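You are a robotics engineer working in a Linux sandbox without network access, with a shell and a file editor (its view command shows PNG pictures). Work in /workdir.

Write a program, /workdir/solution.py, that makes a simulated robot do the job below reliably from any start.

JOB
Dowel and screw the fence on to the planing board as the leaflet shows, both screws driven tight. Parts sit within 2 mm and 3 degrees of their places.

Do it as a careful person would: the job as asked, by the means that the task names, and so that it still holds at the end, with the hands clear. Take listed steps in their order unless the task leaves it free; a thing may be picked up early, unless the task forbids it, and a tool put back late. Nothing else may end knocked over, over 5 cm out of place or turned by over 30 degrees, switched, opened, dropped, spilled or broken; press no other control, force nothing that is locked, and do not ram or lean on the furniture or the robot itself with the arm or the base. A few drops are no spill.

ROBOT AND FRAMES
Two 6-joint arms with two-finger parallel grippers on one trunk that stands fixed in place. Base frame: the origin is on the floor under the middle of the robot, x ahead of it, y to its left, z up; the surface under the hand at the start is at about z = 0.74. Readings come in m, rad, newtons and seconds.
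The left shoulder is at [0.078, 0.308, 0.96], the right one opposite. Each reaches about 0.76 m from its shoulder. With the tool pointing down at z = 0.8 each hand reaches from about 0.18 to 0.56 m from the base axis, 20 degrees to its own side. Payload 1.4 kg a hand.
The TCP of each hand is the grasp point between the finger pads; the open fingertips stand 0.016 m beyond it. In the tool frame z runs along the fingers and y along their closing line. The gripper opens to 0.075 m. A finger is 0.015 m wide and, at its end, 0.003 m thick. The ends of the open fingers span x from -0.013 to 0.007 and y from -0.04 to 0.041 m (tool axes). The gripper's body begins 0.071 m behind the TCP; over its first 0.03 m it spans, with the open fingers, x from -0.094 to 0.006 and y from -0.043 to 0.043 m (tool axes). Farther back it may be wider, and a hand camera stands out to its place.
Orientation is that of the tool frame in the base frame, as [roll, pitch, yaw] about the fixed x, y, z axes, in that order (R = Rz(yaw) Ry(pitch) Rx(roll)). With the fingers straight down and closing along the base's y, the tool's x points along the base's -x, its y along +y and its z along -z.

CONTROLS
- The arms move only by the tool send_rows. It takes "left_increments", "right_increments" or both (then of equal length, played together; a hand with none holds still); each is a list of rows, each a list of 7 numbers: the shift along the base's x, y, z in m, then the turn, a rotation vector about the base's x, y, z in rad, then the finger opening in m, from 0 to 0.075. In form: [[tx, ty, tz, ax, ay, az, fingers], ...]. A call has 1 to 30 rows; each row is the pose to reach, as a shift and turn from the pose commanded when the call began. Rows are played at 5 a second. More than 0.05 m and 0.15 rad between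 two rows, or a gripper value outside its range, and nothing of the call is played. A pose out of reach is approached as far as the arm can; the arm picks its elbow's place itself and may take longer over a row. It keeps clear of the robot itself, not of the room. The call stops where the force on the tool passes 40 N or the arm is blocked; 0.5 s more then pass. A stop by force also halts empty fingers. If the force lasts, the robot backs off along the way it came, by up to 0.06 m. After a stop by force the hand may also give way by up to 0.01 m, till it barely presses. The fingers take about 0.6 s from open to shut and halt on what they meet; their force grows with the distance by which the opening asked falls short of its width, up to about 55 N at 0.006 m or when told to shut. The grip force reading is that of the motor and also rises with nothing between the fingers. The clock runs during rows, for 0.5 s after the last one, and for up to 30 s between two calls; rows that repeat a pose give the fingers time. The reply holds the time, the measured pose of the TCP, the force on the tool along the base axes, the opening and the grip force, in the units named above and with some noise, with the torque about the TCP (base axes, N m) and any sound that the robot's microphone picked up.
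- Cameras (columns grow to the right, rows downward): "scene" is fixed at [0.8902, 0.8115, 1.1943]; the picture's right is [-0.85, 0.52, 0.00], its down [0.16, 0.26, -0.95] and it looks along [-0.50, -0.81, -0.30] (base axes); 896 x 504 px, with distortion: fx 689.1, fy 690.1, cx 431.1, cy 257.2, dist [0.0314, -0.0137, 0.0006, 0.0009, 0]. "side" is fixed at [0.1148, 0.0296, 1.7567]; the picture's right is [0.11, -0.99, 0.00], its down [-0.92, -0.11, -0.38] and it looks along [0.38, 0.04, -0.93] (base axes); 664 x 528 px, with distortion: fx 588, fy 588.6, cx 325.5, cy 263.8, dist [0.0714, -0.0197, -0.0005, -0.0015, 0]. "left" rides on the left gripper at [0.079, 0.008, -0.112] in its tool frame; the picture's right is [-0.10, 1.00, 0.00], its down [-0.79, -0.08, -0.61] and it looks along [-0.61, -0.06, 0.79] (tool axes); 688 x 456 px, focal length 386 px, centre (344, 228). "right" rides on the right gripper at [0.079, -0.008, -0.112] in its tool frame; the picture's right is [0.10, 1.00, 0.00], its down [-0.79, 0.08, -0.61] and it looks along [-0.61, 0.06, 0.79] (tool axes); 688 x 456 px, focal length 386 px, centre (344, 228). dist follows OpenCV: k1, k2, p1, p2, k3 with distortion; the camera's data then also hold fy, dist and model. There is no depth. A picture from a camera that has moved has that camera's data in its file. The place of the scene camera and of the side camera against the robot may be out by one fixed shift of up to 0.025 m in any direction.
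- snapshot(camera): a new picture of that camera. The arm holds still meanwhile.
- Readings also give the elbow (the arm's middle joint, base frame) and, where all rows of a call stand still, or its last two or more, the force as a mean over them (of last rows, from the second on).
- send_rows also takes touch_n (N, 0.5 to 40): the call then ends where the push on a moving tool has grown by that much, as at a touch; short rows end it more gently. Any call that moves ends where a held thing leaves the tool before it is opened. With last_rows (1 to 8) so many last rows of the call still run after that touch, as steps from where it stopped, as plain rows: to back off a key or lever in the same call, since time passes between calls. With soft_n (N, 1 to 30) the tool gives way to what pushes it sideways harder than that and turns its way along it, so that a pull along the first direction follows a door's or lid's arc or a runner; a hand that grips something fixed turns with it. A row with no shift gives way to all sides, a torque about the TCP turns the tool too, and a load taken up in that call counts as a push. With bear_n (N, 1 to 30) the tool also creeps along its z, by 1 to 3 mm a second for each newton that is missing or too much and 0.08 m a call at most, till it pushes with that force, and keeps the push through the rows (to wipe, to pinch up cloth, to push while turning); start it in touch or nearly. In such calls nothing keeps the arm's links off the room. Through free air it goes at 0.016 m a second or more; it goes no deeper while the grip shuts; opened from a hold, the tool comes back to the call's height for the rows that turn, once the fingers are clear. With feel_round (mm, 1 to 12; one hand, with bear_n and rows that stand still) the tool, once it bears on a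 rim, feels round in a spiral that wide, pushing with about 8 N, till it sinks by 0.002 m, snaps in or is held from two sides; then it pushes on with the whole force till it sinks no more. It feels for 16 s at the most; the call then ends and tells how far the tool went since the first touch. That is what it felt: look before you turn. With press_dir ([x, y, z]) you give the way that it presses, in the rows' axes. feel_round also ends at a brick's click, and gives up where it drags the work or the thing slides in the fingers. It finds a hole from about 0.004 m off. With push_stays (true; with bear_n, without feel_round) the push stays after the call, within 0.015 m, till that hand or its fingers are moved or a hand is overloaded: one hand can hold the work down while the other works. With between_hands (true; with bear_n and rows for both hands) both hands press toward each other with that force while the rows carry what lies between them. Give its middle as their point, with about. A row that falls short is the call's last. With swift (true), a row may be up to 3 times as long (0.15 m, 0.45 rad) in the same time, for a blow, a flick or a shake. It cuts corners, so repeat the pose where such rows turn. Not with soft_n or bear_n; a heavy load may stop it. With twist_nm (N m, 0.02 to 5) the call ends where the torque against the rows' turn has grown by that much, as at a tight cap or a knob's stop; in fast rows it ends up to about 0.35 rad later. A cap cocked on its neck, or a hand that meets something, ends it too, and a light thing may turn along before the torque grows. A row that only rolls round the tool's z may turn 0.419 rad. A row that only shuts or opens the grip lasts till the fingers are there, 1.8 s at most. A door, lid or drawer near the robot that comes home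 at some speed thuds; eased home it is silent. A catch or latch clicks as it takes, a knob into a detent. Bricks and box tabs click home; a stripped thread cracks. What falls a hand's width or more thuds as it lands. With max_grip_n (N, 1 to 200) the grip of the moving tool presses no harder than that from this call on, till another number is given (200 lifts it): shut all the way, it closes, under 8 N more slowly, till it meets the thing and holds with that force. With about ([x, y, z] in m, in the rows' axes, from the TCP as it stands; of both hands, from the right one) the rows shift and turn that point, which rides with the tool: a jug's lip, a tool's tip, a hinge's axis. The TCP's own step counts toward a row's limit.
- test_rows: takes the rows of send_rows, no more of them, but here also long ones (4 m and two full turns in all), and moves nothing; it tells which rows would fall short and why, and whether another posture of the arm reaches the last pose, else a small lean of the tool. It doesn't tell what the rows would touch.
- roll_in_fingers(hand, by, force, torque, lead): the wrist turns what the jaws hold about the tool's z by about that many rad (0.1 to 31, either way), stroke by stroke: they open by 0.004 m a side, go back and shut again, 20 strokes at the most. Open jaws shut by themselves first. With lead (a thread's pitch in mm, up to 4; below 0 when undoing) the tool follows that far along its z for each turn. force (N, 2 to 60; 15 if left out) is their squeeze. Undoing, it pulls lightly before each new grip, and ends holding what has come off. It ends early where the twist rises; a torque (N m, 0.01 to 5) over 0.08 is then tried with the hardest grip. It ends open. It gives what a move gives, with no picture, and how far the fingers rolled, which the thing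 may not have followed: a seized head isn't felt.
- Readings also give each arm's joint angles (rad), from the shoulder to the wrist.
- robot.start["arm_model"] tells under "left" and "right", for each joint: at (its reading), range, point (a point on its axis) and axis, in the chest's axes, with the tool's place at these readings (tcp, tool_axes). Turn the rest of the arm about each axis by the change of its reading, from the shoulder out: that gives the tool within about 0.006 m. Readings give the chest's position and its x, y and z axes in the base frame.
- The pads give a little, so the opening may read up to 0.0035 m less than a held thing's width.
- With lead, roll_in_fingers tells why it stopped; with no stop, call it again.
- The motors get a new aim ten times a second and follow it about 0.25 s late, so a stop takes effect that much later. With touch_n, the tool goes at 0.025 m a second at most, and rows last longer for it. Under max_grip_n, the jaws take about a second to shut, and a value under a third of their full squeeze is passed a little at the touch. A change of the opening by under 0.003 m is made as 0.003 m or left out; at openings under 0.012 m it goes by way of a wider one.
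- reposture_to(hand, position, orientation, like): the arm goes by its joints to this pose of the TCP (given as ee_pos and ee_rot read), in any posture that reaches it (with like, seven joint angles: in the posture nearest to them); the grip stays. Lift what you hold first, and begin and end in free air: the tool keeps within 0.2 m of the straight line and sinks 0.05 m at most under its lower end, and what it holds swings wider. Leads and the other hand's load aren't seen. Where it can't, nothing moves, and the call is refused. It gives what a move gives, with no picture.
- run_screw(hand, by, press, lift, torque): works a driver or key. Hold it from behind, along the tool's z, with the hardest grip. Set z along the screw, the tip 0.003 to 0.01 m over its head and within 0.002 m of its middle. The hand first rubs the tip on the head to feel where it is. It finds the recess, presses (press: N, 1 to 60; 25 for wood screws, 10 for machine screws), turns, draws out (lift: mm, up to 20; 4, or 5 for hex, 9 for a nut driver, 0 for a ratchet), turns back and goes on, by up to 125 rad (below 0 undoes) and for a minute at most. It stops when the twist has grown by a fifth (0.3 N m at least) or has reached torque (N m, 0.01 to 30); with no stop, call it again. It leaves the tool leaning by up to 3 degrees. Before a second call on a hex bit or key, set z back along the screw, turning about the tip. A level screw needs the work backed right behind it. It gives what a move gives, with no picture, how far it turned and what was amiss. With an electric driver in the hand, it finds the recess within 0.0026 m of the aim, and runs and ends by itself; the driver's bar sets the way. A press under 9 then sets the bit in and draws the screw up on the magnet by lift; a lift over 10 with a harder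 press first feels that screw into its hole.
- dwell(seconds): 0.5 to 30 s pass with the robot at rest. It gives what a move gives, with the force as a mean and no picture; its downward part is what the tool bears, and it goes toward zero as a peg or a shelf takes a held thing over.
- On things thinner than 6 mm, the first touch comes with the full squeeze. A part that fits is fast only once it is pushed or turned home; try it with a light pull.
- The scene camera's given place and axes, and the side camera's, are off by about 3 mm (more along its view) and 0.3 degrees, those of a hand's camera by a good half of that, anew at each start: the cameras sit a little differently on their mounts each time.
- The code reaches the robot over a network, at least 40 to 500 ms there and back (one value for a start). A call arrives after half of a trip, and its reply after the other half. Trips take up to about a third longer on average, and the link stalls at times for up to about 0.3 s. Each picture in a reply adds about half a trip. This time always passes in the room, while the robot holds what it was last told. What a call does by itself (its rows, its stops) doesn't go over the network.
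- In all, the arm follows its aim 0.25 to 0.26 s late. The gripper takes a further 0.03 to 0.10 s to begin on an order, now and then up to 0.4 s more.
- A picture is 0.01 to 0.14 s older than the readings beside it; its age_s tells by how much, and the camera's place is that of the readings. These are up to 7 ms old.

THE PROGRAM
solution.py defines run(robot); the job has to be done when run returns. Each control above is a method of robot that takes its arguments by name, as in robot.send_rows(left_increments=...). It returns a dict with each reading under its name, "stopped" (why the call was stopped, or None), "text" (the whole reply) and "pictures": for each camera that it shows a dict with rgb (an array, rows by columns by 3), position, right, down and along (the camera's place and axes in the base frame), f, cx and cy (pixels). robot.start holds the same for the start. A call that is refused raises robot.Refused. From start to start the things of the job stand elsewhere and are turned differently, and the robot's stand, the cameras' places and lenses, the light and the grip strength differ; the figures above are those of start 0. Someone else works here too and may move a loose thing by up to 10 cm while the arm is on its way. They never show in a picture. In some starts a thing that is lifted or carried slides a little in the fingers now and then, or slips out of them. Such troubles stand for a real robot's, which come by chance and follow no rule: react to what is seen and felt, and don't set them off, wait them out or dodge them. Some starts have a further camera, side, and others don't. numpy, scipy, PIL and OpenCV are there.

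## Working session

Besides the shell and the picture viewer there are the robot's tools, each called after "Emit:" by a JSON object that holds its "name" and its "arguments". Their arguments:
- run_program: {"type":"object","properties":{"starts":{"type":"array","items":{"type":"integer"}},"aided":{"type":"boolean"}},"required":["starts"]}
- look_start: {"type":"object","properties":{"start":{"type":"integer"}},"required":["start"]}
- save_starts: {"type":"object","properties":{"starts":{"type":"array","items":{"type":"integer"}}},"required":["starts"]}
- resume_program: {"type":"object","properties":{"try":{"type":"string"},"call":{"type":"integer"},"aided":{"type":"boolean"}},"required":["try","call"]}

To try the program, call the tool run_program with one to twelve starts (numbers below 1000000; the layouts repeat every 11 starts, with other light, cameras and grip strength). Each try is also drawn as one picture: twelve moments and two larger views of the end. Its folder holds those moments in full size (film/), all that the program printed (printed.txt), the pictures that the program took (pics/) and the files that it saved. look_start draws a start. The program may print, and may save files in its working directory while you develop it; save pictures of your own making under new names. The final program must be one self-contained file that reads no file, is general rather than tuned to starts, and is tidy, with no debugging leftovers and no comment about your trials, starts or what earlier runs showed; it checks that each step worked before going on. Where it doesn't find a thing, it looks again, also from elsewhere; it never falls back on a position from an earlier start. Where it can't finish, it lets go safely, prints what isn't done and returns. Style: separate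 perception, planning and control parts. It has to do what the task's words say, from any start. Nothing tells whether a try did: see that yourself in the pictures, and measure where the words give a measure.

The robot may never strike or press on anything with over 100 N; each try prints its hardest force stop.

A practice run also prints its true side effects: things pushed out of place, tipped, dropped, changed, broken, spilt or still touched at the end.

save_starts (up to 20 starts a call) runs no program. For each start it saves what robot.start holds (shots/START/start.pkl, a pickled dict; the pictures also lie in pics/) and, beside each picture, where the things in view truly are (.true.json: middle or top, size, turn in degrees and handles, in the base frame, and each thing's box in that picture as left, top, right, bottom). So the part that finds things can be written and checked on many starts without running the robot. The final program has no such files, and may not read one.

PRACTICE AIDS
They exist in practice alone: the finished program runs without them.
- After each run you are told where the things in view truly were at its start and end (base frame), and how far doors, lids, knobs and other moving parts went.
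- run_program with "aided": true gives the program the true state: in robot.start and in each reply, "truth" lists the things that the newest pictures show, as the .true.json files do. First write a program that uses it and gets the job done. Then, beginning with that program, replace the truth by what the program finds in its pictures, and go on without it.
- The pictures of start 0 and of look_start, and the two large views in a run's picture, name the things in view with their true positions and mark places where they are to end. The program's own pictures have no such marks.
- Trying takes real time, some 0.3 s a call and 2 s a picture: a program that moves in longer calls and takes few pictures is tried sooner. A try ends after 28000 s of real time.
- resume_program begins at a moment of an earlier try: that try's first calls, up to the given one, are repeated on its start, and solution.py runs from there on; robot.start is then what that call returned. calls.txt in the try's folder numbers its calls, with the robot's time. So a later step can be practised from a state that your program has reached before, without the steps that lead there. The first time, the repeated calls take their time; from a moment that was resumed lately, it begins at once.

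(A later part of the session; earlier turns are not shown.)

```bash
cd /workdir; cat src/50_job.py
```

```text
# =============================================================================
# The job
# =============================================================================

def pecks(pitch):
    """Offsets at which to try a hole: the middle twice, then two rings."""
    rings = [(radius * pitch, angle) for radius, count in ((1, 6), (2, 10)) for angle in np.arange(count) * 2 * np.pi / count]
    return [np.zeros(3)] * 2 + [radius * np.array([np.cos(angle), np.sin(angle), 0]) for radius, angle in rings]


class Dowelling:
    """Leaflet step 2. A dowel is laid on the bed, where the right hand has room to take it by one end."""

    def __init__(self, crew):
        self.crew, self.scene, self.hand = crew, crew.scene, crew.right

    def fit(self, hole):
        if hole not in self.scene.filled:
            self._take_upright(self._staged())
            self._insert(hole)
        self._press_home(hole)

    def recover(self, attempt):
        self.crew.free(dowel_places(self.scene[BED]))
        self.crew.survey([], attempt)

    def _staged(self):
        """A dowel that lies on the bed. The bed is searched first if the bench has too few."""
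        scene = self.scene
        loose = [dowel for dowel in scene.dowels if not scene.over_bed(dowel[:3, 3])]
        dowel = self._see_on_bed() if len(loose) + len(scene.filled) < len(DOWEL_HOLES) else None
        if dowel is None or not any(upright_grips(self.crew.spaces(dowel)[0], dowel)):
            self._fetch()
            dowel = self._see_on_bed()
        if dowel is None:
            raise Trouble("the dowel is not on the bed")
        return dowel

    def _see_on_bed(self):
        for tilt in (-20, 0):
            view, bed = self.crew.sight(self.hand, BED, 0.22, tilt * DEG)
            dowel = self.scene.sight_dowel_on_bed(view, bed)
            if dowel is not None:
                return dowel
        return None

    def _fetch(self):
        crew, scene = self.crew, self.scene
        for dowel in sorted(scene.dowels, key=lambda dowel: dowel[0, 3]):
            spaces = crew.spaces(dowel)
            grip, place = staging(dowel_grips(spaces, dowel), dowel, dowel_places(scene[BED]),
                                  lambda place: any(upright_grips(spaces[0], place)))
            if grip:
                break
        else:
            raise Trouble("no dowel is to be had")
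        note("dowel", mm(dowel[:3, 3]), grip.hand.side, "cost", round(grip.cost, 2))
        seen = scene.sight_dowel(crew.hover(grip, dowel), dowel)
        note("seen", mm(seen[:3, 3] - dowel[:3, 3]), dg(wrap(yaw_of(seen) - yaw_of(dowel))))
        grip.follow(dowel, seen)
        crew.take(grip, seen, DOWEL_SKIN)
        scene.forget_dowel(seen)
        crew.put(grip.hand, place, grip.opening)
        scene.dowels.append(place)

    def _take_upright(self, dowel):
        grip = next(upright_grips(self.crew.spaces(dowel)[0], dowel), None)
        if grip is None:
            raise Trouble("the dowel lies badly")
        self.crew.move(self.hand, raised(grip.tool, HOVER), grip.opening, dowel)
        forward = dowel[:3, 0] @ grip.tool[:3, 2] > 0
        self.crew.take(grip, dowel if forward else dowel @ pose(rot_z(np.pi)), DOWEL_SKIN)
        self.scene.forget_dowel(dowel)

    def _measure(self, goal):
        """The held dowel's pose in the tool frame, seen against the bench."""
        crew, hand = self.crew, self.hand
        space, tip = crew.spaces()[0], apply(goal @ hand.held, (DOWEL_LENGTH / 2, 0, 0))
        tools = (shifted(goal, spot + UP * 0.045 - tip) for spot in self.scene.bare_spots(tip))
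        for tool in itertools.islice((tool for tool in tools if space.room(tool) > 0.005 and space.clearance(tool, 0.01) > 0.01), 0, 9, 8):
            crew.move(hand, tool)
            held = held_dowel(hand.look(), hand.held)
            if held is not None:
                return held
        raise Trouble("the dowel sits askew in the fingers")

    def _insert(self, hole):
        crew, scene, hand = self.crew, self.scene, self.hand
        goal = upright_over(crew.spaces()[0], hand.held, apply(scene[BED], DOWEL_HOLES[hole]))
        held = self._measure(goal)
        tip = apply(held, (DOWEL_LENGTH / 2, 0, 0))
        crew.move(hand, raised(goal, 0.025))
        goal = self._aim(goal, held, hole)
        beside = shifted(goal, scene[BED][:3, 1] * 0.011)
        hand.touch(beside, tip, 0.008, 0.003, 3)
        surface = hand.press(beside, tip, [7])
        note("surface", mm(surface))
        hand.lift(0.01)
        for attempt, offset in enumerate(pecks(0.002)):
            if attempt == 1:
                goal = self._aim(goal, held, hole)
            target = shifted(goal, offset + UP * surface)
            hand.settle(raised(target, 0.003), 0.0008, [tip])
            hand.settle(raised(target, -0.003), 0.001, [tip], tries=2)
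            note("off", mm(apply(hand.tool, tip) - apply(target, tip)))
            depths = [-hand.press(target, tip, [force]) for force in (3, 7)]
            if depths[-1] > 0.0012:
                depths.append(-hand.press(target, tip, [11]))
            note("peck", attempt, mm(depths))
            if depths[-1] > 0.0022:
                hand.ease()
                crew.release(hand, 0.026)
                scene.filled.append(hole)
                return
            hand.lift(0.01)
        raise Trouble("the dowel doesn't go into its hole")

    def _aim(self, goal, held, hole):
        """The tool's pose with the dowel's end on the hole, from a view close above it."""
        self.hand.settle(raised(goal, 0.014), 0.002)
        bed = self.scene.sight_bed(self.hand.look())
        rotation = turn_between(goal[:3, :3] @ held[:3, 0], -bed[:3, 2]) @ goal[:3, :3]
        return pose(rotation, apply(bed, DOWEL_HOLES[hole]) - rotation @ apply(held, (DOWEL_LENGTH / 2, 0, 0)))

    def _press_home(self, hole):
        """Shoves the dowel down with the fingertips until it stands no higher than it should and sinks no more."""
        crew, scene, hand = self.crew, self.scene, self.hand
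        top = DOWEL_HOLES[hole] + UP * DOWEL_PROUD
        goal = fingertips_on(crew.spaces()[0], apply(scene[BED], top), 0.006)
        crew.move(hand, raised(goal, 0.028), 0)
        last, shoves, misses = 0.012, 0, 0
        for _ in range(12):
            hand.settle(raised(goal, 0.024), 0.003)
            goal = shifted(goal, apply(scene.sight_bed(hand.look()), top) - apply(goal, FINGER_END))
            height = hand.feel(goal, FINGER_END, last, 0.0007)
            off = hand.miss(raised(goal, height), [FINGER_END])
            note("home", mm(height), "off", mm(off))
            misses = misses + 1 if height < -0.005 else 0
            if not misses and shoves > 1 and off < 0.003 and height < 0.002 and not -0.0005 < height < last - 0.0007:
                hand.lift(HOVER)
                return
            if not misses and off < 0.0014:
                hand.shove(raised(goal, max(0, height - 0.004)), FINGER_END, 26 if height > 0.005 else 37)
                last, shoves = height, shoves + 1
            hand.lift(max(0.012, 0.016 - height))
            if misses == 3:
                scene.filled.remove(hole)
                raise Trouble("the dowel is not in its hole")
        raise Trouble("the dowel doesn't go home")


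class Fencing:
    """Leaflet step 3. If the right hand can't take the fence by its middle where it lies, it is laid on the bed first."""

    def __init__(self, crew):
        self.crew, self.scene, self.hand = crew, crew.scene, crew.right
        self.seated = False

    def fit(self):
        if not self.seated:
            if self._seating_grip(self.scene.need(FENCE)) is None:
                self._fetch()
            self._take(self._seating_grip(self.scene[FENCE]))
            self._seat()
        self._press_home()
        self.scene.place(FENCE, self.scene[BED] @ FENCE_SEAT)

    def recover(self, attempt):
        self.crew.free(fence_places(self.scene[BED]))
        self.crew.survey([FENCE], attempt)

    def _seating_grip(self, fence):
        return next(seating_grips(self.crew.spaces(FENCE)[0], fence, self.scene[BED] @ FENCE_SEAT), None)

    def _take(self, grip):
        crew, scene = self.crew, self.scene
        if grip is None:
            raise Trouble("the fence can't be taken")
        before = scene[FENCE]
        fit = FENCE.spot(crew.hover(grip, FENCE), before)
        if fit is None:
            raise Trouble("the fence is no longer where it was")
        scene.place(FENCE, fit.world)
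        note("fence", grip.hand.side, round(grip.cost, 2), fit.matched, fit.expected, mm(scene[FENCE][:3, 3] - before[:3, 3]))
        grip.follow(before, scene[FENCE])
        crew.take(grip, scene[FENCE], box_skin(FENCE_SIZE))
        scene.frames[FENCE.name] = None

    def _fetch(self):
        crew, scene = self.crew, self.scene
        grip, place = staging(fence_grips(crew.spaces(FENCE), scene[FENCE]), scene[FENCE], fence_places(scene[BED]), self._seating_grip)
        self._take(grip)
        crew.put(grip.hand, place, grip.opening)
        scene.place(FENCE, place)
        crew.sight(self.hand, FENCE)

    def _seat(self):
        crew, scene, hand = self.crew, self.scene, self.hand
        space = crew.spaces()[0]
        seat = max((FENCE_SEAT @ pose(rot_z(turn)) for turn in (0, np.pi)), key=lambda seat: space.room(scene[BED] @ seat @ inverse(hand.held)))
        goal = raised(scene[BED] @ seat, DOWEL_PROUD) @ inverse(hand.held)
        crew.move(hand, raised(goal, 0.025))
        goal = self._aim(goal, seat)
        middle, holes = hand.held[:3, 3], apply(hand.held, apply(inverse(FENCE_SEAT), DOWEL_HOLES))
        beside = shifted(goal, scene[BED][:3, 1] * 0.009)
        hand.touch(beside, middle, 0.008, 0.003, 3)
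        surface = hand.press(beside, middle, [7])
        note("surface", mm(surface), mm((apply(hand.tool, holes) - apply(beside, holes))))
        hand.lift(0.01)
        for attempt, offset in enumerate(pecks(0.002)):
            if attempt == 1:
                goal = self._aim(goal, seat)
            target = shifted(goal, offset + UP * surface)
            hand.settle(raised(target, 0.004), 0.0008, holes)
            hand.settle(raised(target, -0.003), 0.001, holes, tries=2)
            note("off", *mm(apply(hand.tool, holes) - apply(target, holes)))
            heights = []
            for force in (3, 7, 13, 20):
                hand.press(target, middle, [force])
                heights.append((apply(hand.tool, holes) - apply(target, holes))[:, 2])
            note("peck", attempt, *mm(np.transpose(heights)))
            if max(heights[-1]) < -0.002:
                hand.ease()
                place = hand.tool @ hand.held
                crew.release(hand, 0.058)
                scene.place(FENCE, place)
                self.seated = True
                return
            hand.lift(0.01)
        raise Trouble("the fence doesn't go on to the dowels")

    def _aim(self, goal, seat):
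        """The tool's pose with the fence's holes on the dowels, from one view of both the fence and the bed."""
        hand = self.hand
        hand.settle(raised(goal, 0.014), 0.002)
        view = hand.look()
        fit = FENCE.held(view, hand.held)
        if fit is None:
            raise Trouble("the fence sits askew in the fingers")
        note("held fence", fit.matched, fit.expected, mm(fit.in_tool[:3, 3] - hand.held[:3, 3]), dg(difference(fit.in_tool, hand.held)[3:]))
        hand.held = fit.in_tool
        covered = grow(view.outline(view.project(corners(fit.world, FENCE_SIZE))), 5)
        return raised(self.scene.sight_bed(view, covered) @ seat, DOWEL_PROUD) @ inverse(hand.held)

    def _press_home(self):
        """Shoves on the fence over each dowel in turn, until both ends are down and sink no more."""
        crew, scene, hand = self.crew, self.scene, self.hand
        tops = apply(scene[BED], DOWEL_HOLES + UP * FENCE_SIZE[2])
        goals = [fingertips_on(crew.spaces()[0], top, 0.012) for top in tops]
        last, home = [0.014, 0.014], [False, False]
        for end in (1, 0) * 9:
            crew.move(hand, raised(goals[end], last[end] + 0.012), 0)
            height = hand.feel(goals[end], FINGER_END, last[end], 0.002)
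            note("home", end, mm(height), mm(hand.miss(raised(goals[end], height), [FINGER_END])))
            if height < -0.008:
                self.seated = False
                raise Trouble("the fence is not on its seat")
            home[end] = last[end] - 0.0008 < height < 0.0025
            if all(home):
                hand.lift(HOVER)
                return
            hand.shove(raised(goals[end], max(0, height - 0.003)), FINGER_END, 48)
            hand.lift(0.012)
            last[end] = height
        raise Trouble("the fence doesn't go home")


class Screwing:
    """Leaflet step 4. The right hand holds the electric driver, whose magnet carries the screws; the left camera guides it."""

    PUSHING_TURN = 70 * DEG

    def __init__(self, crew):
        self.crew, self.scene, self.hand = crew, crew.scene, crew.right
        self.holster = None
        self.slots = list(range(len(STAND_HEADS)))
        self.loaded = False
        self.started = set()

    def fit(self, hole):
        if not self.scene.driver_home and not self.loaded and norm(self.bit) > DRIVER_GRIP + 0.022:
            self.put_away()
        if self.scene.driver_home:
            self._take_driver()
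        if hole in self.started:
            self._meet(hole)
        else:
            if not self.loaded:
                self._pick()
            self._insert(hole)
            self._start(hole)
        self._drive(hole)

    def recover(self, attempt):
        crew, scene, hand = self.crew, self.scene, self.hand
        if scene.driver_home:
            self._let_go()
        elif hand.held is not None:
            hand.lift(0.045)
        crew.survey([STAND] * bool(self.slots) + [BLOCK] * scene.driver_home, attempt, None if scene.driver_home else [crew.left])
        scene.place(FENCE, scene[BED] @ FENCE_SEAT)

    @property
    def bit(self):
        if self.hand.held is None:
            raise Trouble("the driver has left the fingers")
        return self.hand.held[:3, 3]

    @property
    def driver(self):
        return self.hand.tool @ self.hand.held

    def _hold(self, held):
        skin = np.r_[DRIVER_SKIN, [-UP * SCREW_BELOW * self.loaded]]
        self.hand.held, self.hand.cargo = held, apply(held, skin)

    def _slid(self):
        """Looks at how the driver sits in the fingers, and tells whether that has changed."""
        fit = held_driver(self.hand.look(), self.hand.held)
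        if fit is None:
            raise Trouble("the driver doesn't sit in the fingers")
        slid = gap(fit.in_tool, self.hand.held)[0] > 0.0012
        if slid:
            note("in hand", mm(fit.in_tool[:3, 3] - self.bit), mm(apply(inverse(fit.in_tool), np.zeros(3))))
            self._hold(fit.in_tool)
        return slid

    def _hover(self, point, within):
        """Brings the bit of the upright driver to a point, and gives the tool's pose for that."""
        for _ in range(4):
            goal = upright(self.hand.tool, self.hand.held, point)
            self.hand.settle(goal, within, [self.bit])
            if not self._slid():
                return goal
        raise Trouble("the driver keeps sliding in the fingers")

    def _carry(self, point, turn):
        """Carries the bit to a point, high enough on the way for the driver to slide a little."""
        crew, hand = self.crew, self.hand
        crew.park(crew.left)
        self._slid()
        crew.move(hand, raised(bit_over(crew.spaces()[0], hand.held, point, turn), 0.025))
        self._slid()
        self._hover(point, 0.002)

    def _lead(self, point, heights):
        """Leads the bit along the vertical through a point, as far as nothing stops it. Tells whether it came all the way."""
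        goal = upright(self.hand.tool, self.hand.held, point)
        for height in heights:
            self.hand.settle(raised(goal, height), 0.0012, [self.bit], tries=2)
            if self.hand.height(goal, self.bit) > height + 0.0045:
                return False
        return True

    def _come_down(self, point):
        """Sets the bit down on a point. As it meets something it drifts outward, so it starts a little inward."""
        above = self._hover(point - 0.001 * self.driver[:3, 0] + UP * 0.005, 0.0008)
        report(self, "above", raised(above, -0.005))
        self.hand.line(raised(above, -0.007), step=0.004)
        report(self, "down", raised(above, -0.005))

    def _bear(self, force, hold=0, turn=0.0):
        """Bears on the bit where it stands, with the driver upright. Tells whether it kept its footing."""
        hand, before = self.hand, self.driver[:3, 3]
        goal = upright(pose(rot_z(turn)) @ hand.tool, hand.held, before)
        hand.press(goal, self.bit, [force], hold)
        report(self, force, goal)
        kept = norm(self.driver[:2, 3] - before[:2]) < 0.006
        if not kept:
            hand.push, hand.trim = [], np.zeros(6)
        return kept

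    def _bear_on_screw(self, force, hold=0, turn=0.0):
        if not self._bear(force, hold, turn):
            raise Trouble("the bit slipped off the screw")

    def _aim(self, box, spot, refine=lambda view, point: point):
        """Where the bit has to be, by the right arm's reckoning, to stand over a spot of a box; and whether it has a screw."""
        frame, driver = self.scene[box], self.driver
        target = apply(frame, spot)

        def measure(view):
            fit, offset = box.spot(view, frame), find_shaft(view, driver)
            seen = refine(view, apply(fit.world, spot)) if fit and offset is not None else None
            if seen is None:
                return None
            self.scene.place(box, fit.world)
            way = across(view, driver[:3, 3])
            return np.r_[way[:2], way @ (seen - target) - offset], self.loaded and screw_on_bit(view, driver, offset)

        points = np.r_[corners(frame, box.size), apply(driver, np.outer(np.linspace(-0.02, 0.06, 12), UP))]
        rows, screws = zip(*self.crew.measure_twice(points, target, measure))
        rows = np.r_[rows, 0.06 * np.eye(2, 3)]
        shift = np.linalg.lstsq(rows[:, :2], rows[:, 2], rcond=None)[0]
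        note("aim", mm(shift))
        return target + np.r_[shift, 0], any(screws)

    def _take_driver(self):
        crew, scene, hand = self.crew, self.scene, self.hand
        crew.sight(hand, BLOCK, 0.3, 15 * DEG)
        driver = scene[BLOCK] @ pose(place=BLOCK_BIT)
        grip = driver_grip(crew.spaces(BLOCK)[0], driver)
        crew.move(hand, shifted(grip.tool, -0.07 * driver[:3, 0]), grip.opening)
        view = hand.look()
        fit = held_driver(view, inverse(view.tool) @ driver)
        if fit is None:
            raise Trouble("the driver is not in its block")
        grip.tool = shifted(grip.tool, apply(fit.world, UP * DRIVER_GRIP) - grip.tool[:3, 3])
        hand.settle(grip.tool, 0.001)
        held = centred(inverse(hand.tool) @ fit.world)
        if not grip.holding[0] < hand.grip(0) < grip.holding[1]:
            raise Trouble("the grip missed the driver")
        self._hold(held)
        self._slid()
        self.holster = self.driver
        hand.weight = [(-UP * DRIVER_WEIGHT, np.zeros(3))]
        scene.driver_home = False
        self._lead(self.holster[:3, 3], (0.02, 0.045, 0.07, 0.095))

    def _pick(self):
        """Presses the bit into a head until it starts to turn, so that it finds the cross, and draws the screw out."""
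        crew, hand = self.crew, self.hand
        if not self.slots:
            raise Trouble("no screw is left")
        spot = STAND_HEADS[self.slots[0]]
        self._carry(apply(self.scene.need(STAND), spot) + UP * 0.018, 0)
        for _ in range(6):
            head, _ = self._aim(STAND, spot, lambda view, point: find_head(view, point, 0.003))
            self._come_down(head)
            all(self._bear(force) for force in (2, 4, 6, 7))
            hand.ease()
            self._lead(self.driver[:3, 3], (0.006, 0.016, 0.03, 0.048))
            self._slid()
            view = crew.left.look()
            report(self, "up", hand.tool)
            if find_head(view, apply(self.scene[STAND], spot)) is None:
                offset = find_shaft(view, self.driver)
                if offset is None or screw_on_bit(view, self.driver, offset):
                    self.slots.pop(0)
                    self.loaded = True
                    self._hold(hand.held)
                    return
            self._hover(head + UP * 0.018, 0.002)
        raise Trouble("the bit doesn't take up the screw")

    def _insert(self, hole):
        """Feels the screw into its hole. It hangs loosely, and falls if it is tipped by more than a few degrees."""
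        hand, over = self.hand, UP * (SCREW_BELOW + 0.013)
        self._carry(apply(self.scene[FENCE], SCREW_HOLES[hole]) + over, 0)
        for tries in (3, 8, 8):
            mouth, self.loaded = self._aim(FENCE, SCREW_HOLES[hole])
            if not self.loaded:
                raise Trouble("the screw has come off the bit")
            for offset in pecks(0.0014)[:tries]:
                entry = mouth + offset + UP * SCREW_BELOW
                goal = raised(self._hover(entry + UP * 0.004, 0.0008), -0.004)
                report(self, "above", goal)
                if hand.sink(goal, self.bit, 0.007):
                    self._lead(entry, (-0.012, -0.018, -0.023))
                    report(self, "in", goal)
                    return
                hand.lift(0.012)
            self._hover(mouth + over, 0.002)
        raise Trouble("the screw doesn't go into its hole")

    def _start(self, hole):
        """Starts the thread, then swings the hand round the screw to where the wrist can push harder."""
        crew, hand = self.crew, self.hand
        for force in (2, 5, 8, 11, 13):
            self._bear_on_screw(force, 4 * (force > 5))
        self.loaded = False
        self.started.add(hole)
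        self._hold(hand.held)
        self._bear_on_screw(5)
        crew.park(crew.left)
        goal = bit_over(crew.spaces()[0], hand.held, self.driver[:3, 3], self.PUSHING_TURN)
        for left in range(7, 0, -1):
            self._bear_on_screw(5, turn=wrap(yaw_of(goal @ hand.held) - yaw_of(self.driver)) / left)

    def _meet(self, hole):
        """Sets the bit on a screw that already stands in its hole."""
        self._carry(apply(self.scene[FENCE], SCREW_HOLES[hole]) + UP * 0.03, self.PUSHING_TURN)
        mouth, _ = self._aim(FENCE, SCREW_HOLES[hole])
        self.hand.feel(raised(self._hover(mouth + UP * 0.02, 0.001), -0.02), self.bit, 0.012, 0.0008)

    def _drive(self, hole):
        """The driver runs while it is pushed, the stronger the harder. Its clutch clicks when the screw is tight."""
        link, hand = self.crew.link, self.hand
        clicks, heights = link.clicks, []
        for force in [7, 11, 15, 18, 21] + [24] * 8:
            self._bear_on_screw(force, 4)
            heights.append(self.driver[2, 3])
            if link.clicks > clicks or (len(heights) > 6 and heights[-3] - heights[-1] < 0.001):
                break
        for force in [31, 33] + [35] * 10:
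            if link.clicks > clicks or not hand.shove(upright(hand.tool, hand.held, self.driver[:3, 3] - UP * 0.001), self.bit, force):
                break
            self._bear_on_screw(24)
        if not hand.adrift:
            all(self._bear(force) for force in (10, 2))
        self._slid()
        proud = self.driver[2, 3] + RECESS - apply(self.scene[FENCE], SCREW_HOLES[hole])[2]
        note("driven", link.clicks - clicks, mm(proud), mm(np.diff(heights)))
        hand.lift(0.04)
        if link.clicks == clicks or proud > 0.006:
            raise Trouble("the screw is not tight")

    def put_away(self):
        crew, scene, hand = self.crew, self.scene, self.hand
        if scene.driver_home:
            return
        foot = self.holster[:3, 3]
        mouth = foot + UP * (BLOCK_SIZE[2] - BLOCK_BIT[2]) - 0.001 * self.holster[:3, 0]
        self._carry(mouth + UP * 0.012, yaw_of(self.holster) - crew.spaces()[0].bearing(foot))
        for offset in pecks(0.003):
            self._come_down(mouth + offset)
            for force in (1, 2, 3, 3):
                if self.driver[2, 3] < mouth[2] - 0.007 or not self._bear(force):
                    break
            hand.ease()
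            if self.driver[2, 3] < mouth[2] - 0.005:
                break
            hand.lift(0.01)
        else:
            raise Trouble("the driver doesn't go into its block")
        if not self._lead(np.r_[self.driver[:2, 3], foot[2]], (0.04, 0.022, 0.006, -0.001)):
            raise Trouble("the driver sticks in its block")
        report(self, "in", hand.tool)
        self._let_go()

    def _let_go(self):
        """Opens the fingers and takes them back from round the driver in its block."""
        hand, tool = self.hand, self.hand.tool
        hand.unload()
        self.scene.driver_home = True
        if self.crew.space(hand).clearance(tool, 0.075) < 0.005 and tool[2, 3] > TABLE + 0.1:
            hand.line(tool)
            hand.play([hand.command] * 2, min(0.075, hand.opening + 0.006))
            hand.grip(0.075)
            hand.line(shifted(hand.tool, -0.07 * unit(tool[:3, 2] * (1, 1, 0))))


def persist(step, recover, attempts=5):
    """Does a step, and after each mishap recovers and tries again. Tells whether it worked out."""
    for attempt in range(attempts):
        try:
            if attempt:
                recover(attempt - 1)
            step()
            return True
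        except Trouble as trouble:
            print(f"Trouble: {trouble}.")
            note("TROUBLE", trouble, where())
    return False


def run(robot):
    crew = Crew(robot)
    dowelling, fencing, screwing = Dowelling(crew), Fencing(crew), Screwing(crew)
    stages = [[("finding the parts", crew.find_parts, lambda attempt: crew.survey([BLOCK], attempt))],
              [(f"dowel {hole + 1}", functools.partial(dowelling.fit, hole), dowelling.recover) for hole in (0, 1)],
              [("the fence", fencing.fit, fencing.recover)],
              [(f"screw {hole + 1}", functools.partial(screwing.fit, hole), screwing.recover) for hole in (0, 1)]]
    undone = []
    for stage in stages:
        blocked = bool(undone)
        for name, step, recover in stage:
            if blocked or not persist(step, recover):
                undone.append(name)
            mark(name, locals())
    if not persist(screwing.put_away, screwing.recover, 3):
        undone.append("putting the driver away")
    if not persist(crew.withdraw, lambda attempt: None, 3):
        undone.append("clearing the hands")
    print(f"Not done: {', '.join(undone)}." if undone else "The fence is dowelled and screwed on.")
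```

```bash
cd /workdir; cat src/30_plan.py src/45_crew.py
```

```text
# =============================================================================
# Planning: room for the hands, routes, viewpoints and grips
# =============================================================================

@functools.lru_cache(maxsize=None)
def hand_points(opening):
    """Points on the hand's skin in the tool frame; all but the fingers' carry a margin."""
    points = []
    for z in (0.016, 0.012, 0.007, 0.0, -0.008, -0.016, -0.025, -0.034, -0.043, -0.052):
        thick, far = (np.interp(-z, -FINGER[:, 0], FINGER[:, k]) for k in (1, 2))
        points += [(x, sign * (opening / 2 + y), z)
                   for x in (FINGER_NEAR, (FINGER_NEAR + far) / 2, far) for y in (0, thick) for sign in (-1, 1)]
    wide = max(0.052, opening / 2 + 0.03)
    points += itertools.product(np.linspace(-0.096, 0.01, 5), np.linspace(-wide, wide, 7), (PALM, -0.104))
    ball = unit([way for way in itertools.product((-1, 0, 1), repeat=3) if any(way)])
    points += list(CAMERA + 0.022 * ball) + [(x, 0, -0.1) for x in (0.03, 0.05)]
    return np.array(points)


class Space:
    """Tells how clear of the things on the bench, and of the other arm, a hand and what it holds would be."""

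    def __init__(self, hand, heights, other=None):
        self.hand, self.calibration = hand, hand.calibration
        self.heights = heights
        self.wide = cv2.dilate(heights, cv2.getStructuringElement(cv2.MORPH_ELLIPSE, (37, 37)))
        self.others = self._balls(other, other.tool, other.asked, other.cargo) if other else (np.zeros((1, 3)), np.zeros(1))

    @staticmethod
    def _above(heights, points):
        cells = np.clip(np.round(Plan.cells(points)).astype(int), 0, np.array(Plan.SHAPE) - 1)
        return float(np.min(points[:, 2] - TABLE - heights[cells[:, 0], cells[:, 1]]))

    def _balls(self, hand, tool, opening, cargo):
        """Centres and radii that cover an arm; the first seven cover it from the elbow to the palm."""
        _, joints, _ = hand.arm.chain(hand.arm.joints(self.calibration.nominal(hand.side, tool)))
        limb = np.r_[np.linspace(joints[2], joints[3], 5), joints[4:5], apply(tool, [(-0.044, 0, -0.125)])]
        parts = np.r_[[(-0.044, 0, -0.075), (-0.012, 0, -0.03), (0, 0, 0.005), CAMERA], cargo[::4]]
        radii = np.r_[[0.05] * 7, 0.07, 0.03 + opening / 2, 0.015 + opening / 2, 0.025, np.full(len(cargo[::4]), 0.02)]
        return np.r_[limb, apply(tool, parts)], radii

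    def clearance(self, tool, opening, cargo=np.zeros((0, 3))):
        centres, radii = self._balls(self.hand, tool, opening, cargo)
        apart = np.linalg.norm(centres[:, None] - self.others[0], axis=-1) - radii[:, None] - self.others[1]
        skin = apply(tool, np.r_[hand_points(round(opening, 3)), cargo])
        return min(self._above(self.heights, skin), self._above(self.wide, centres[:7]) - 0.05, float(apart.min()))

    def clear_of(self, points):
        return self._above(self.heights, points) > -0.0015

    def room(self, tool):
        return self.calibration.room(self.hand.side, tool)

    def allows(self, tool, opening, room=0.004, hover=HOVER):
        """Whether the hand can come straight down to a pose at which it touches something."""
        return (min(self.room(tool), self.room(raised(tool, hover))) > room
                and min(self.clearance(raised(tool, height), opening) for height in (0, hover)) > -0.0015)

    def route(self, goal, opening):
        """A dense path to the goal, straight in the joints where that is clear and by detours where not; or None."""
        hand, arm = self.hand, self.hand.arm
        base = self.calibration.base(hand.side)
        opening = max(opening, hand.opening)

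        def joints(tool):
            return np.clip(arm.joints(inverse(base) @ tool), arm.low + 0.04, arm.high - 0.04)

        ends = (hand.tool, goal)
        first, last = (arm.joints(inverse(base) @ tool) for tool in ends)
        spare = [self.clearance(tool, opening, hand.cargo) for tool in ends]
        random = np.random.default_rng(0)
        ways = [[first, last]]
        for lifts in itertools.product((0, 0.03, 0.07), repeat=2):
            inner = [joints(raised(tool, lift)) for tool, lift in zip(ends, lifts)]
            ways.append([first, *inner, last])
            for _ in range(25):
                via = np.clip((inner[0] + inner[1]) / 2 + random.normal(0, 0.35, 6), arm.low + 0.1, arm.high - 0.1)
                via[2] = max(via[2], 0.5)
                ways.append([first, inner[0], via, inner[1], last])
        weights = np.array([3, 3, 2, 1, 1, 0.5])
        ways.sort(key=lambda way: np.linalg.norm(np.diff(way, axis=0) * weights, axis=1).sum())
        for way in ways:
            path = [base @ arm.forward(q) for a, b in zip(way, way[1:])
                    for q in np.linspace(a, b, 2 + int(norm((b - a) * weights) / 0.1))[1:]]
            if all(self.clearance(tool, opening, hand.cargo) > self._needed(tool, ends, spare) for tool in path):
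                return path[:-1] + [goal]
        return None

    @staticmethod
    def _needed(tool, ends, spare):
        """The clearance wanted on the way; near its ends, no more than they have."""
        return min(0.022, *(own - 0.002 + 0.25 * max(0, gap(tool, end)[0] - 0.01) for end, own in zip(ends, spare)))

    def bearing(self, point):
        """The direction from the arm's base to a point."""
        way = point - self.hand.arm.base
        return np.arctan2(way[1], way[0])

    def turn(self, tool):
        """How far to the left of the arm's own direction the fingers point."""
        return wrap(np.arctan2(tool[1, 2], tool[0, 2]) - self.bearing(tool[:3, 3]))

    def viewpoint(self, eye, points, distance, yaw, tilt, spots=((0, -0.33), (-0.5, -0.1), (0.5, -0.1), (-0.55, 0.2), (0.55, 0.2))):
        """A pose from which the camera sees the points, with about that yaw and tilt; or None. Eye is a view of its own."""
        middle, options = np.mean(points, 0), []
        for turn, lean, spot, farther in itertools.product(np.arange(-120, 121, 15) * DEG, np.arange(-35, 56, 10) * DEG,
                                                           spots, (1, 1.2, 1.5, 0.85)):
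            rotation = aim(self.bearing(middle) + turn, lean)
            sight = eye.mount[:3, 3] + distance * farther * eye.mount[:3, :3] @ unit((*spot, 1))
            cost = abs(wrap(self.bearing(middle) + turn - yaw)) + 2 * abs(lean - tilt) + 1.5 * abs(farther - 1)
            options.append((cost, pose(rotation, middle - rotation @ sight)))
        best = (np.inf, None)
        for cost, tool in sorted(options, key=lambda option: option[0]):
            if cost >= best[0]:
                break
            if self.room(tool) > 0.008 and self.clearance(tool, 0) > 0.02:
                hidden = 1 - eye.shows(eye.project_held(apply(inverse(tool), points)), border=15).mean()
                best = min(best, (cost + 4 * hidden, tool), key=lambda option: option[0])
        return best[1]

    def outlooks(self, eye, points, target):
        """Poses from which the camera sees the points from the side."""
        found = []
        for turn, lean, spot, distance in itertools.product(np.arange(-90, 91, 15) * DEG, np.arange(15, 56, 10) * DEG,
                                                            ((-0.45, -0.25), (0.45, -0.25)), (0.17, 0.2, 0.24, 0.28, 0.33, 0.39, 0.46)):
            rotation = aim(self.bearing(target) + turn, lean)
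            ray = eye.mount[:3, :3] @ unit((*spot, 1))
            tool = pose(rotation, target - rotation @ (eye.mount[:3, 3] + distance * ray))
            if self.room(tool) > 0.008 and self.clearance(tool, 0) > 0.025:
                ray = rotation @ ray
                hidden = 1 - eye.shows(eye.project_held(apply(inverse(tool), points)), border=10).mean()
                found.append(Outlook(tool, np.arctan2(ray[1], ray[0]), distance * (1 + 3 * hidden + 2 * abs(ray[2] + 0.6))))
        return found


Outlook = collections.namedtuple("Outlook", "tool way error")


def best_outlook(outlooks, partners):
    """The outlook that fixes a point best together with one of the partners."""
    (_, ways, errors), (_, other_ways, other_errors) = zip(*outlooks), zip(*partners)
    doubt = np.hypot.outer(errors, other_errors) / (np.abs(np.sin(np.subtract.outer(ways, other_ways))) + 1e-6)
    return outlooks[np.argmin(doubt.min(1) - 0.01 * np.array(errors))]


def pinch(rotation, point):
    """The tool's pose with its lowest fingertip corner at a point."""
    return pose(rotation, point - rotation @ lowest_corner(rotation))


def lowest_corner(rotation):
    return min((np.array([x, 0, 0.0168]) for x in (FINGER_NEAR, -0.002)), key=lambda corner: (rotation @ corner)[2])


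class Grip:
    """A way to take a thing: the hand, the tool's pose, how wide it opens, and the opening's range when it holds."""

    def __init__(self, space, tool, opening, holding, cost=0.0, grounded=True):
        self.space, self.hand, self.tool = space, space.hand, tool
        self.opening, self.holding, self.cost, self.grounded = opening, holding, cost, grounded

    def follow(self, before, after):
        """Moves the grip along with its thing."""
        self.tool = after @ inverse(before) @ self.tool
        if gap(before, after)[0] > 0.015 or self.space.room(self.tool) < -0.004:
            raise Trouble("a thing is no longer where it was")

    def feasible(self):
        return self.space.allows(self.tool, self.opening, 0.002)

    def rated(self):
        """Its cost, which rises toward the edge of the workspace."""
        return self.cost + 0.03 / (0.004 + max(0.0, self.space.room(self.tool)))


def ranked(grips):
    return (grip for grip in sorted(grips, key=Grip.rated) if grip.feasible())


def dowel_grips(spaces, dowel):
    """Grips that carry a dowel as it lies: across it, or by its ends."""
    ground = dowel[:3, 3] - UP * DOWEL_RADIUS
    grips = []
    for space, quarter, tilt in itertools.product(spaces, range(4), (-25, 0, 15, 30, 40, 45, 49, 52, 54)):
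        endwise = quarter % 2
        for skew in (0,) if endwise else (0, -10, 10, -20, 20, -30, 30):
            rotation = aim(yaw_of(dowel) + (90 * quarter + skew) * DEG, tilt * DEG)
            sizes = (0.046, (0.026, 0.033)) if endwise else (0.026, (0.004, 0.016))
            cost = 1.5 * endwise + abs(skew) / 12 + abs(tilt - 25) / 25
            grips.append(Grip(space, pinch(rotation, ground), *sizes, cost))
    return ranked(grips)


def upright_grips(space, dowel):
    """Grips that hold a dowel by its rear half, so that the camera sees it end on and the wrist can set it upright."""
    ground = dowel[:3, 3] - UP * DOWEL_RADIUS
    return ranked(Grip(space, pinch(aim(yaw_of(dowel) + half, tilt * DEG), ground), 0.024, (0.004, 0.0095), abs(tilt - 58))
                  for half in (0, np.pi) for tilt in (58, 56))


def centred(held):
    """A long thing's pose in the tool frame once the fingers have squared it up."""
    axis = int(abs(held[1, 1]) < abs(held[1, 0]))
    across = held[:3, 1 - axis]
    return pose(turn_between(across, np.array([0, np.sign(across[1]), 0])) @ held[:3, :3], held[:3, 3] * (1, 0, 1))


def dowel_places(bed):
    """Places on the bed from which a dowel can be taken with the camera hanging over the bed's near edge."""
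    return [bed @ flat_pose(-0.005, y, turn * DEG, BED_SIZE[2] + DOWEL_RADIUS)
            for turn in (0, 15, -15, 30, -30) for y in (0.03, 0.06, 0.0, 0.09)]


def roomiest(space, tools, opening, hover):
    """Of the poses that are allowed, the one farthest inside the workspace."""
    rooms = [min(space.room(tool), space.room(raised(tool, hover))) for tool in tools]
    for index in np.argsort(rooms)[::-1]:
        if space.allows(raised(tools[index], 0.003), opening, 0.004, hover):
            return tools[index]
    raise Trouble(f"the {space.hand.side} hand can't get there")


def upright_over(space, held, mouth):
    """The tool's pose with the held dowel upright and its end on a point."""
    standing = [pose(rot_z(yaw) @ rot_y(np.pi / 2), mouth + UP * DOWEL_LENGTH / 2) for yaw in np.arange(0, 360, 5) * DEG]
    return roomiest(space, [frame @ inverse(held) for frame in standing], 0.026, 0.025)


def fingertips_on(space, point, proud):
    """The tool's pose with the shut fingers' end on a point, leaning so that the push goes through the wrist."""
    for tilt in np.r_[15:50:5, 10, 5, 0] * DEG:
        rotation = aim(space.bearing(point), tilt)
        tool = pose(rotation, point - rotation @ FINGER_END)
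        if space.allows(raised(tool, proud), 0, 0.015, 0.02):
            return tool
    raise Trouble(f"the {space.hand.side} hand can't get there")


def fence_grips(spaces, fence):
    """Grips across the fence that will do to carry it. A skewed one swings it round as the fingers shut, so it needs room."""
    grips = []
    for space, half, offset, skew, tilt in itertools.product(spaces, (0, np.pi), (0, 0.02, 0.035, 0.05), (0, -12, 12, -22, 22, -30, 30, -36, 36),
                                                             (-20, 0, 10, 20, 30, 38, 44, 48, 52)):
        rotation = aim(yaw_of(fence) + half + skew * DEG, tilt * DEG)
        ground = apply(fence @ pose(rot_z(half)), (-offset, 0, 0))
        tool = pinch(rotation, ground + 0.008 * bool(skew) * unit(rotation[:, 2] * (1, 1, 0)))
        if space.room(tool) > 0:
            swings = [pose(rot_z(turn), ground - rot_z(turn) @ ground) @ fence for turn in np.linspace(0, skew * DEG, 4)[2:]]
            if not skew or all(space.clear_of(apply(swing, box_skin(FENCE_SIZE))) for swing in swings):
                grips.append(Grip(space, tool, 0.075 if skew else 0.058, (0.035, 0.046), 40 * offset + abs(tilt - 20) / 20 + abs(skew) / 10))
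    return ranked(grips)


def seating_grips(space, fence, seat):
    """Grips across the fence's middle, clear of its foot, with which the hand can also set it on its seat."""
    grips = []
    for half, tilt in itertools.product((0, np.pi), (0, 10, 20, 30)):
        tool = pinch(aim(yaw_of(fence) + half, tilt * DEG), apply(fence, (0, 0, 0.005)))
        if any(space.room(seat @ pose(rot_z(turn)) @ inverse(fence) @ raised(tool, 0.02)) > 0.012 for turn in (0, np.pi)):
            grips.append(Grip(space, tool, 0.058, (0.035, 0.043), abs(tilt - 10) / 20, grounded=False))
    return ranked(grips)


def fence_places(bed):
    return [bed @ flat_pose(0.025, y, turn * DEG, BED_SIZE[2])
            for turn in (0, 15, -15, 30, -30, 45, -45, 60, -60) for y in (0.04, 0.07)]


def both_ways(places):
    return [place @ pose(rot_z(turn)) for place in places for turn in (0, np.pi)]


def staging(grips, thing, places, onward):
    """The first grip that can put a thing at one of the places, from which there is a way onward; and that place."""
    places = both_ways([place for place in places if onward(place)])
    for grip in grips:
        for place in places:
            if grip.space.allows(place @ inverse(centred(inverse(grip.tool) @ thing)), grip.opening, 0.012):
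                return grip, place
    return None, None


def driver_grip(space, driver):
    """A grip on the driver's body from the side, since the wrist can't reach over it."""
    tool = pose(aim(yaw_of(driver), 62 * DEG), apply(driver, UP * DRIVER_GRIP))
    return Grip(space, tool, 0.075, (0.034, 0.047), grounded=False)


def bit_over(space, held, point, turn):
    """The tool's pose with the held driver upright and its bit on a point, the fingers turned from the arm by about that much."""
    tools = [pose(rot_z(yaw), point) @ inverse(held) for yaw in np.arange(0, 360, 5) * DEG]
    for tool in sorted(tools, key=lambda tool: abs(space.turn(tool) - turn)):
        if space.allows(tool, 0.042, 0.01, 0.05):
            return tool
    raise Trouble("the driver can't be brought there")


def upright(tool, held, point):
    """The pose nearest to the tool's that has the held driver upright and its bit on a point."""
    rotation = turn_between(tool[:3, :3] @ held[:3, 2], UP) @ tool[:3, :3]
    return pose(rotation, point - rotation @ held[:3, 3])


# =============================================================================
# Control: both arms at the bench
# =============================================================================

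def patch(near, far, right, left, height=TABLE):
    """Points spread over a rectangle."""
    return np.array(list(itertools.product(np.linspace(near, far, 4), np.linspace(right, left, 4), [height])))


class Crew:
    """Moves that keep clear of things; looking for things, taking them and putting them down."""

    BENCH = {"right": ((0.33, 0.62, -0.32, 0.10), (0.58, 0.80, -0.25, 0.12)),
             "left": ((0.33, 0.60, -0.05, 0.30), (0.55, 0.82, -0.10, 0.30))}

    def __init__(self, robot):
        self.link = Link(robot)
        arms = {side: Kinematics(robot.start["arm_model"][side], robot.start["chest position"]) for side in ("left", "right")}
        self.calibration = Calibration(arms)
        self.left, self.right = (Hand(self.link, side, arms[side], self.calibration) for side in arms)
        self.scene = Scene(self.calibration)
        self.eyes = {}

    def other(self, hand):
        return self.right if hand is self.left else self.left

    def space(self, hand, without=None):
        return Space(hand, self.scene.heights(without), self.other(hand))

    def spaces(self, without=None):
        """The room that each hand has while the other is parked."""
        heights = self.scene.heights(without)
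        return [Space(hand, heights) for hand in (self.right, self.left)]

    def move(self, hand, goal, opening=None, without=None):
        path = self.space(hand, without).route(goal, hand.asked if opening is None else opening)
        if path is None:
            raise Trouble(f"the {hand.side} arm has no clear way")
        hand.follow(path, opening)

    def park(self, hand):
        """Takes a hand aside. The driver, the one load with a weight, stays upright."""
        x, y, _ = hand.arm.base
        tilt, ahead, height = (62 * DEG, 0.34, 0.29) if hand.weight else (8 * DEG, 0.24, 0.25)
        goal = pose(aim(0, tilt), (x + ahead, y + 0.08 * np.sign(y), TABLE + height))
        if gap(hand.tool, goal)[0] > 0.04:
            self.move(hand, goal)

    def look_at(self, hand, points, distance, turn=0.0, tilt=0.0):
        """A view of the points, with about that turn from the arm's own direction; None if the arm can't get one."""
        self.park(self.other(hand))
        space = self.space(hand)
        goal = space.viewpoint(self.eyes[hand.side], points, distance, space.bearing(np.mean(points, 0)) + turn, tilt)
        path = None if goal is None else space.route(goal, 0)
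        if path is None:
            return None
        hand.follow(path, 0)
        return hand.look()

    def find_parts(self):
        if not self.calibration.fingertips and self.scene[FENCE] is None:
            self._first_survey()
        self.scene.need(BLOCK)

    def _first_survey(self):
        """Finds the bed, calibrates both arms on it, and takes stock of the bench."""
        scene, views = self.scene, []

        def look(hand, points, distance, turn=0, tilt=0):
            view = self.look_at(hand, points, distance, turn * DEG, tilt * DEG)
            if view:
                scene.calibrate(view)
                views.append(view)

        for hand in (self.left, self.right):
            hand.grip(0)
            self.eyes[hand.side] = hand.look()
        near, far = (patch(*area) for area in self.BENCH["right"])
        for hand, turn in ((self.right, 0), (self.right, 40), (self.right, -40), (self.left, 0)):
            if scene[BED] is None:
                look(hand, near, 0.4, turn, -10)
        if scene[BED] is None:
            raise Trouble("the bed is not to be seen")
        look(self.right, patch(0.48, 0.68, -0.48, -0.2, TABLE + 0.07), 0.33, 20, 10)
        scene.take_stock(views, [BLOCK])
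        look(self.right, far, 0.4, 0, 15)
        for turn, tilt in ((90, -30), (0, 30), (-90, -25)):
            look(self.right, scene.bed_points(), 0.25, turn, tilt)
        for turn, tilt in ((10, -5), (-20, 35)):
            look(self.left, scene.bed_points(), 0.32, turn, tilt)
        near, far = (patch(*area) for area in self.BENCH["left"])
        for points, distance, turn, tilt in ((near, 0.33, -60, -20), (near, 0.33, 30, -15), (far, 0.4, 0, 15), (far, 0.4, -50, 5)):
            look(self.left, points, distance, turn, tilt)
        for side in self.eyes:
            own = [view for view in views if view.side == side]
            pixel = find_fingertips(own) if len(own) > 2 else None
            if pixel is not None:
                self.calibration.add_fingertips(own[0], pixel)
        scene.frames[BED.name] = flat_pose(*self.calibration.marks[-1])
        scene.take_stock(views, [FENCE, STAND, BLOCK])

    def survey(self, boxes, attempt, hands=None):
        """Looks the bench over again, each time from another side."""
        views, turn = [], (0, 35, -35)[attempt % 3] * DEG
        for hand in hands or (self.left, self.right):
            views += [self.look_at(hand, patch(*area), 0.36, turn, 0) for area in self.BENCH[hand.side][::-1]]
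        self.scene.take_stock([view for view in views if view], [BED, *boxes])

    def sight(self, hand, box, distance=0.28, tilt=-10 * DEG):
        """Looks at a box from above, if need be from several sides; gives the view and the box's fit."""
        for turn, farther in ((0, 1), (50 * DEG, 1.3), (-50 * DEG, 1.3)):
            view = self.look_at(hand, corners(self.scene[box], box.size), distance * farther, turn, tilt)
            fit = view and (box.spot(view, self.scene[box]) or box.search([view]))
            if fit:
                self.scene.place(box, fit.world)
                return view, fit
        raise Trouble(f"the {box.name} is not to be seen")

    def measure_twice(self, points, target, measure):
        """What a measure gives in two views of the left camera, whose lines of sight to the target lie well apart."""
        space, used, results = self.space(self.left), [], []
        outlooks = space.outlooks(self.eyes["left"], points, target)
        for _ in range(7):
            if not outlooks:
                break
            outlook = best_outlook(outlooks, used or outlooks)
            outlooks = [other for other in outlooks if gap(other.tool, outlook.tool)[0] > 0.05]
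            path = space.route(outlook.tool, 0)
            if path is not None:
                self.left.follow(path, 0)
                result = measure(self.left.look())
                note("outlook", dg(outlook.way, 0), round(outlook.error, 2), result is not None)
                if result is not None:
                    used.append(outlook)
                    results.append(result)
            if len(results) == 2:
                return results
        raise Trouble("the left camera doesn't find the work")

    def hover(self, grip, without):
        """Brings the open hand over a grip and gives its view from there."""
        self.park(self.other(grip.hand))
        self.move(grip.hand, raised(grip.tool, HOVER), grip.opening, without)
        return grip.hand.look()

    def take(self, grip, thing, skin):
        """Comes down from the hover, shuts on a thing and lifts it. Gives the thing's pose in the tool frame."""
        hand, corner = grip.hand, lowest_corner(grip.tool[:3, :3])
        if grip.grounded:
            height = hand.touch(grip.tool, corner, 0.006, 0.0012, 1.5)
        else:
            hand.settle(raised(grip.tool, 0.014), 0.003, [corner])
            hand.settle(grip.tool, 0.001, [corner])
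            height = 0.0
        held = centred(inverse(hand.tool) @ raised(thing, height))
        width = hand.grip(0) if height < 0.006 else 0
        note("take", hand.side, "height", mm(height), "width", mm(width))
        if not grip.holding[0] < width < grip.holding[1]:
            hand.grip(grip.opening)
            hand.lift(HOVER)
            raise Trouble("the grip missed")
        hand.cargo, hand.held = apply(held, skin), held
        hand.lift(HOVER)

    def put(self, hand, place, opening):
        """Sets the held thing down at a place and lets go of it."""
        tool = place @ inverse(hand.held)
        self.move(hand, raised(tool, HOVER))
        height = hand.touch(tool, hand.held[:3, 3], 0.006, 0.003, 1.5)
        note("put", mm(height))
        self.release(hand, opening)

    def free(self, places):
        """After a mishap: takes both hands off the work, and sets what they still hold down at one of the places."""
        for hand in (self.right, self.left):
            if hand.held is not None and hand.opening < 0.002:
                hand.unload()
            if hand.adrift or self.space(hand).clearance(hand.tool, hand.opening, hand.cargo) < 0.015:
                hand.lift(HOVER)
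            if hand.held is not None:
                self.park(self.other(hand))
                space = self.space(hand)
                opening = min(0.075, hand.opening + 0.018)
                fitting = (place for place in both_ways(places) if space.allows(place @ inverse(hand.held), opening))
                self.put(hand, next(fitting, flattened(hand.tool @ hand.held, places[0][2, 3])), opening)

    def withdraw(self):
        """Sets down what is still held, and takes both hands clear of the work."""
        if self.scene[BED] is not None and not self.right.weight:
            self.free(fence_places(self.scene[BED]) if self.scene[FENCE] is None else dowel_places(self.scene[BED]))
        for hand in (self.left, self.right):
            self.park(hand)

    @staticmethod
    def release(hand, opening):
        hand.unload()
        hand.play([hand.command] * 2, min(opening, hand.opening + 0.006))
        hand.grip(opening)
        hand.lift(HOVER)
```

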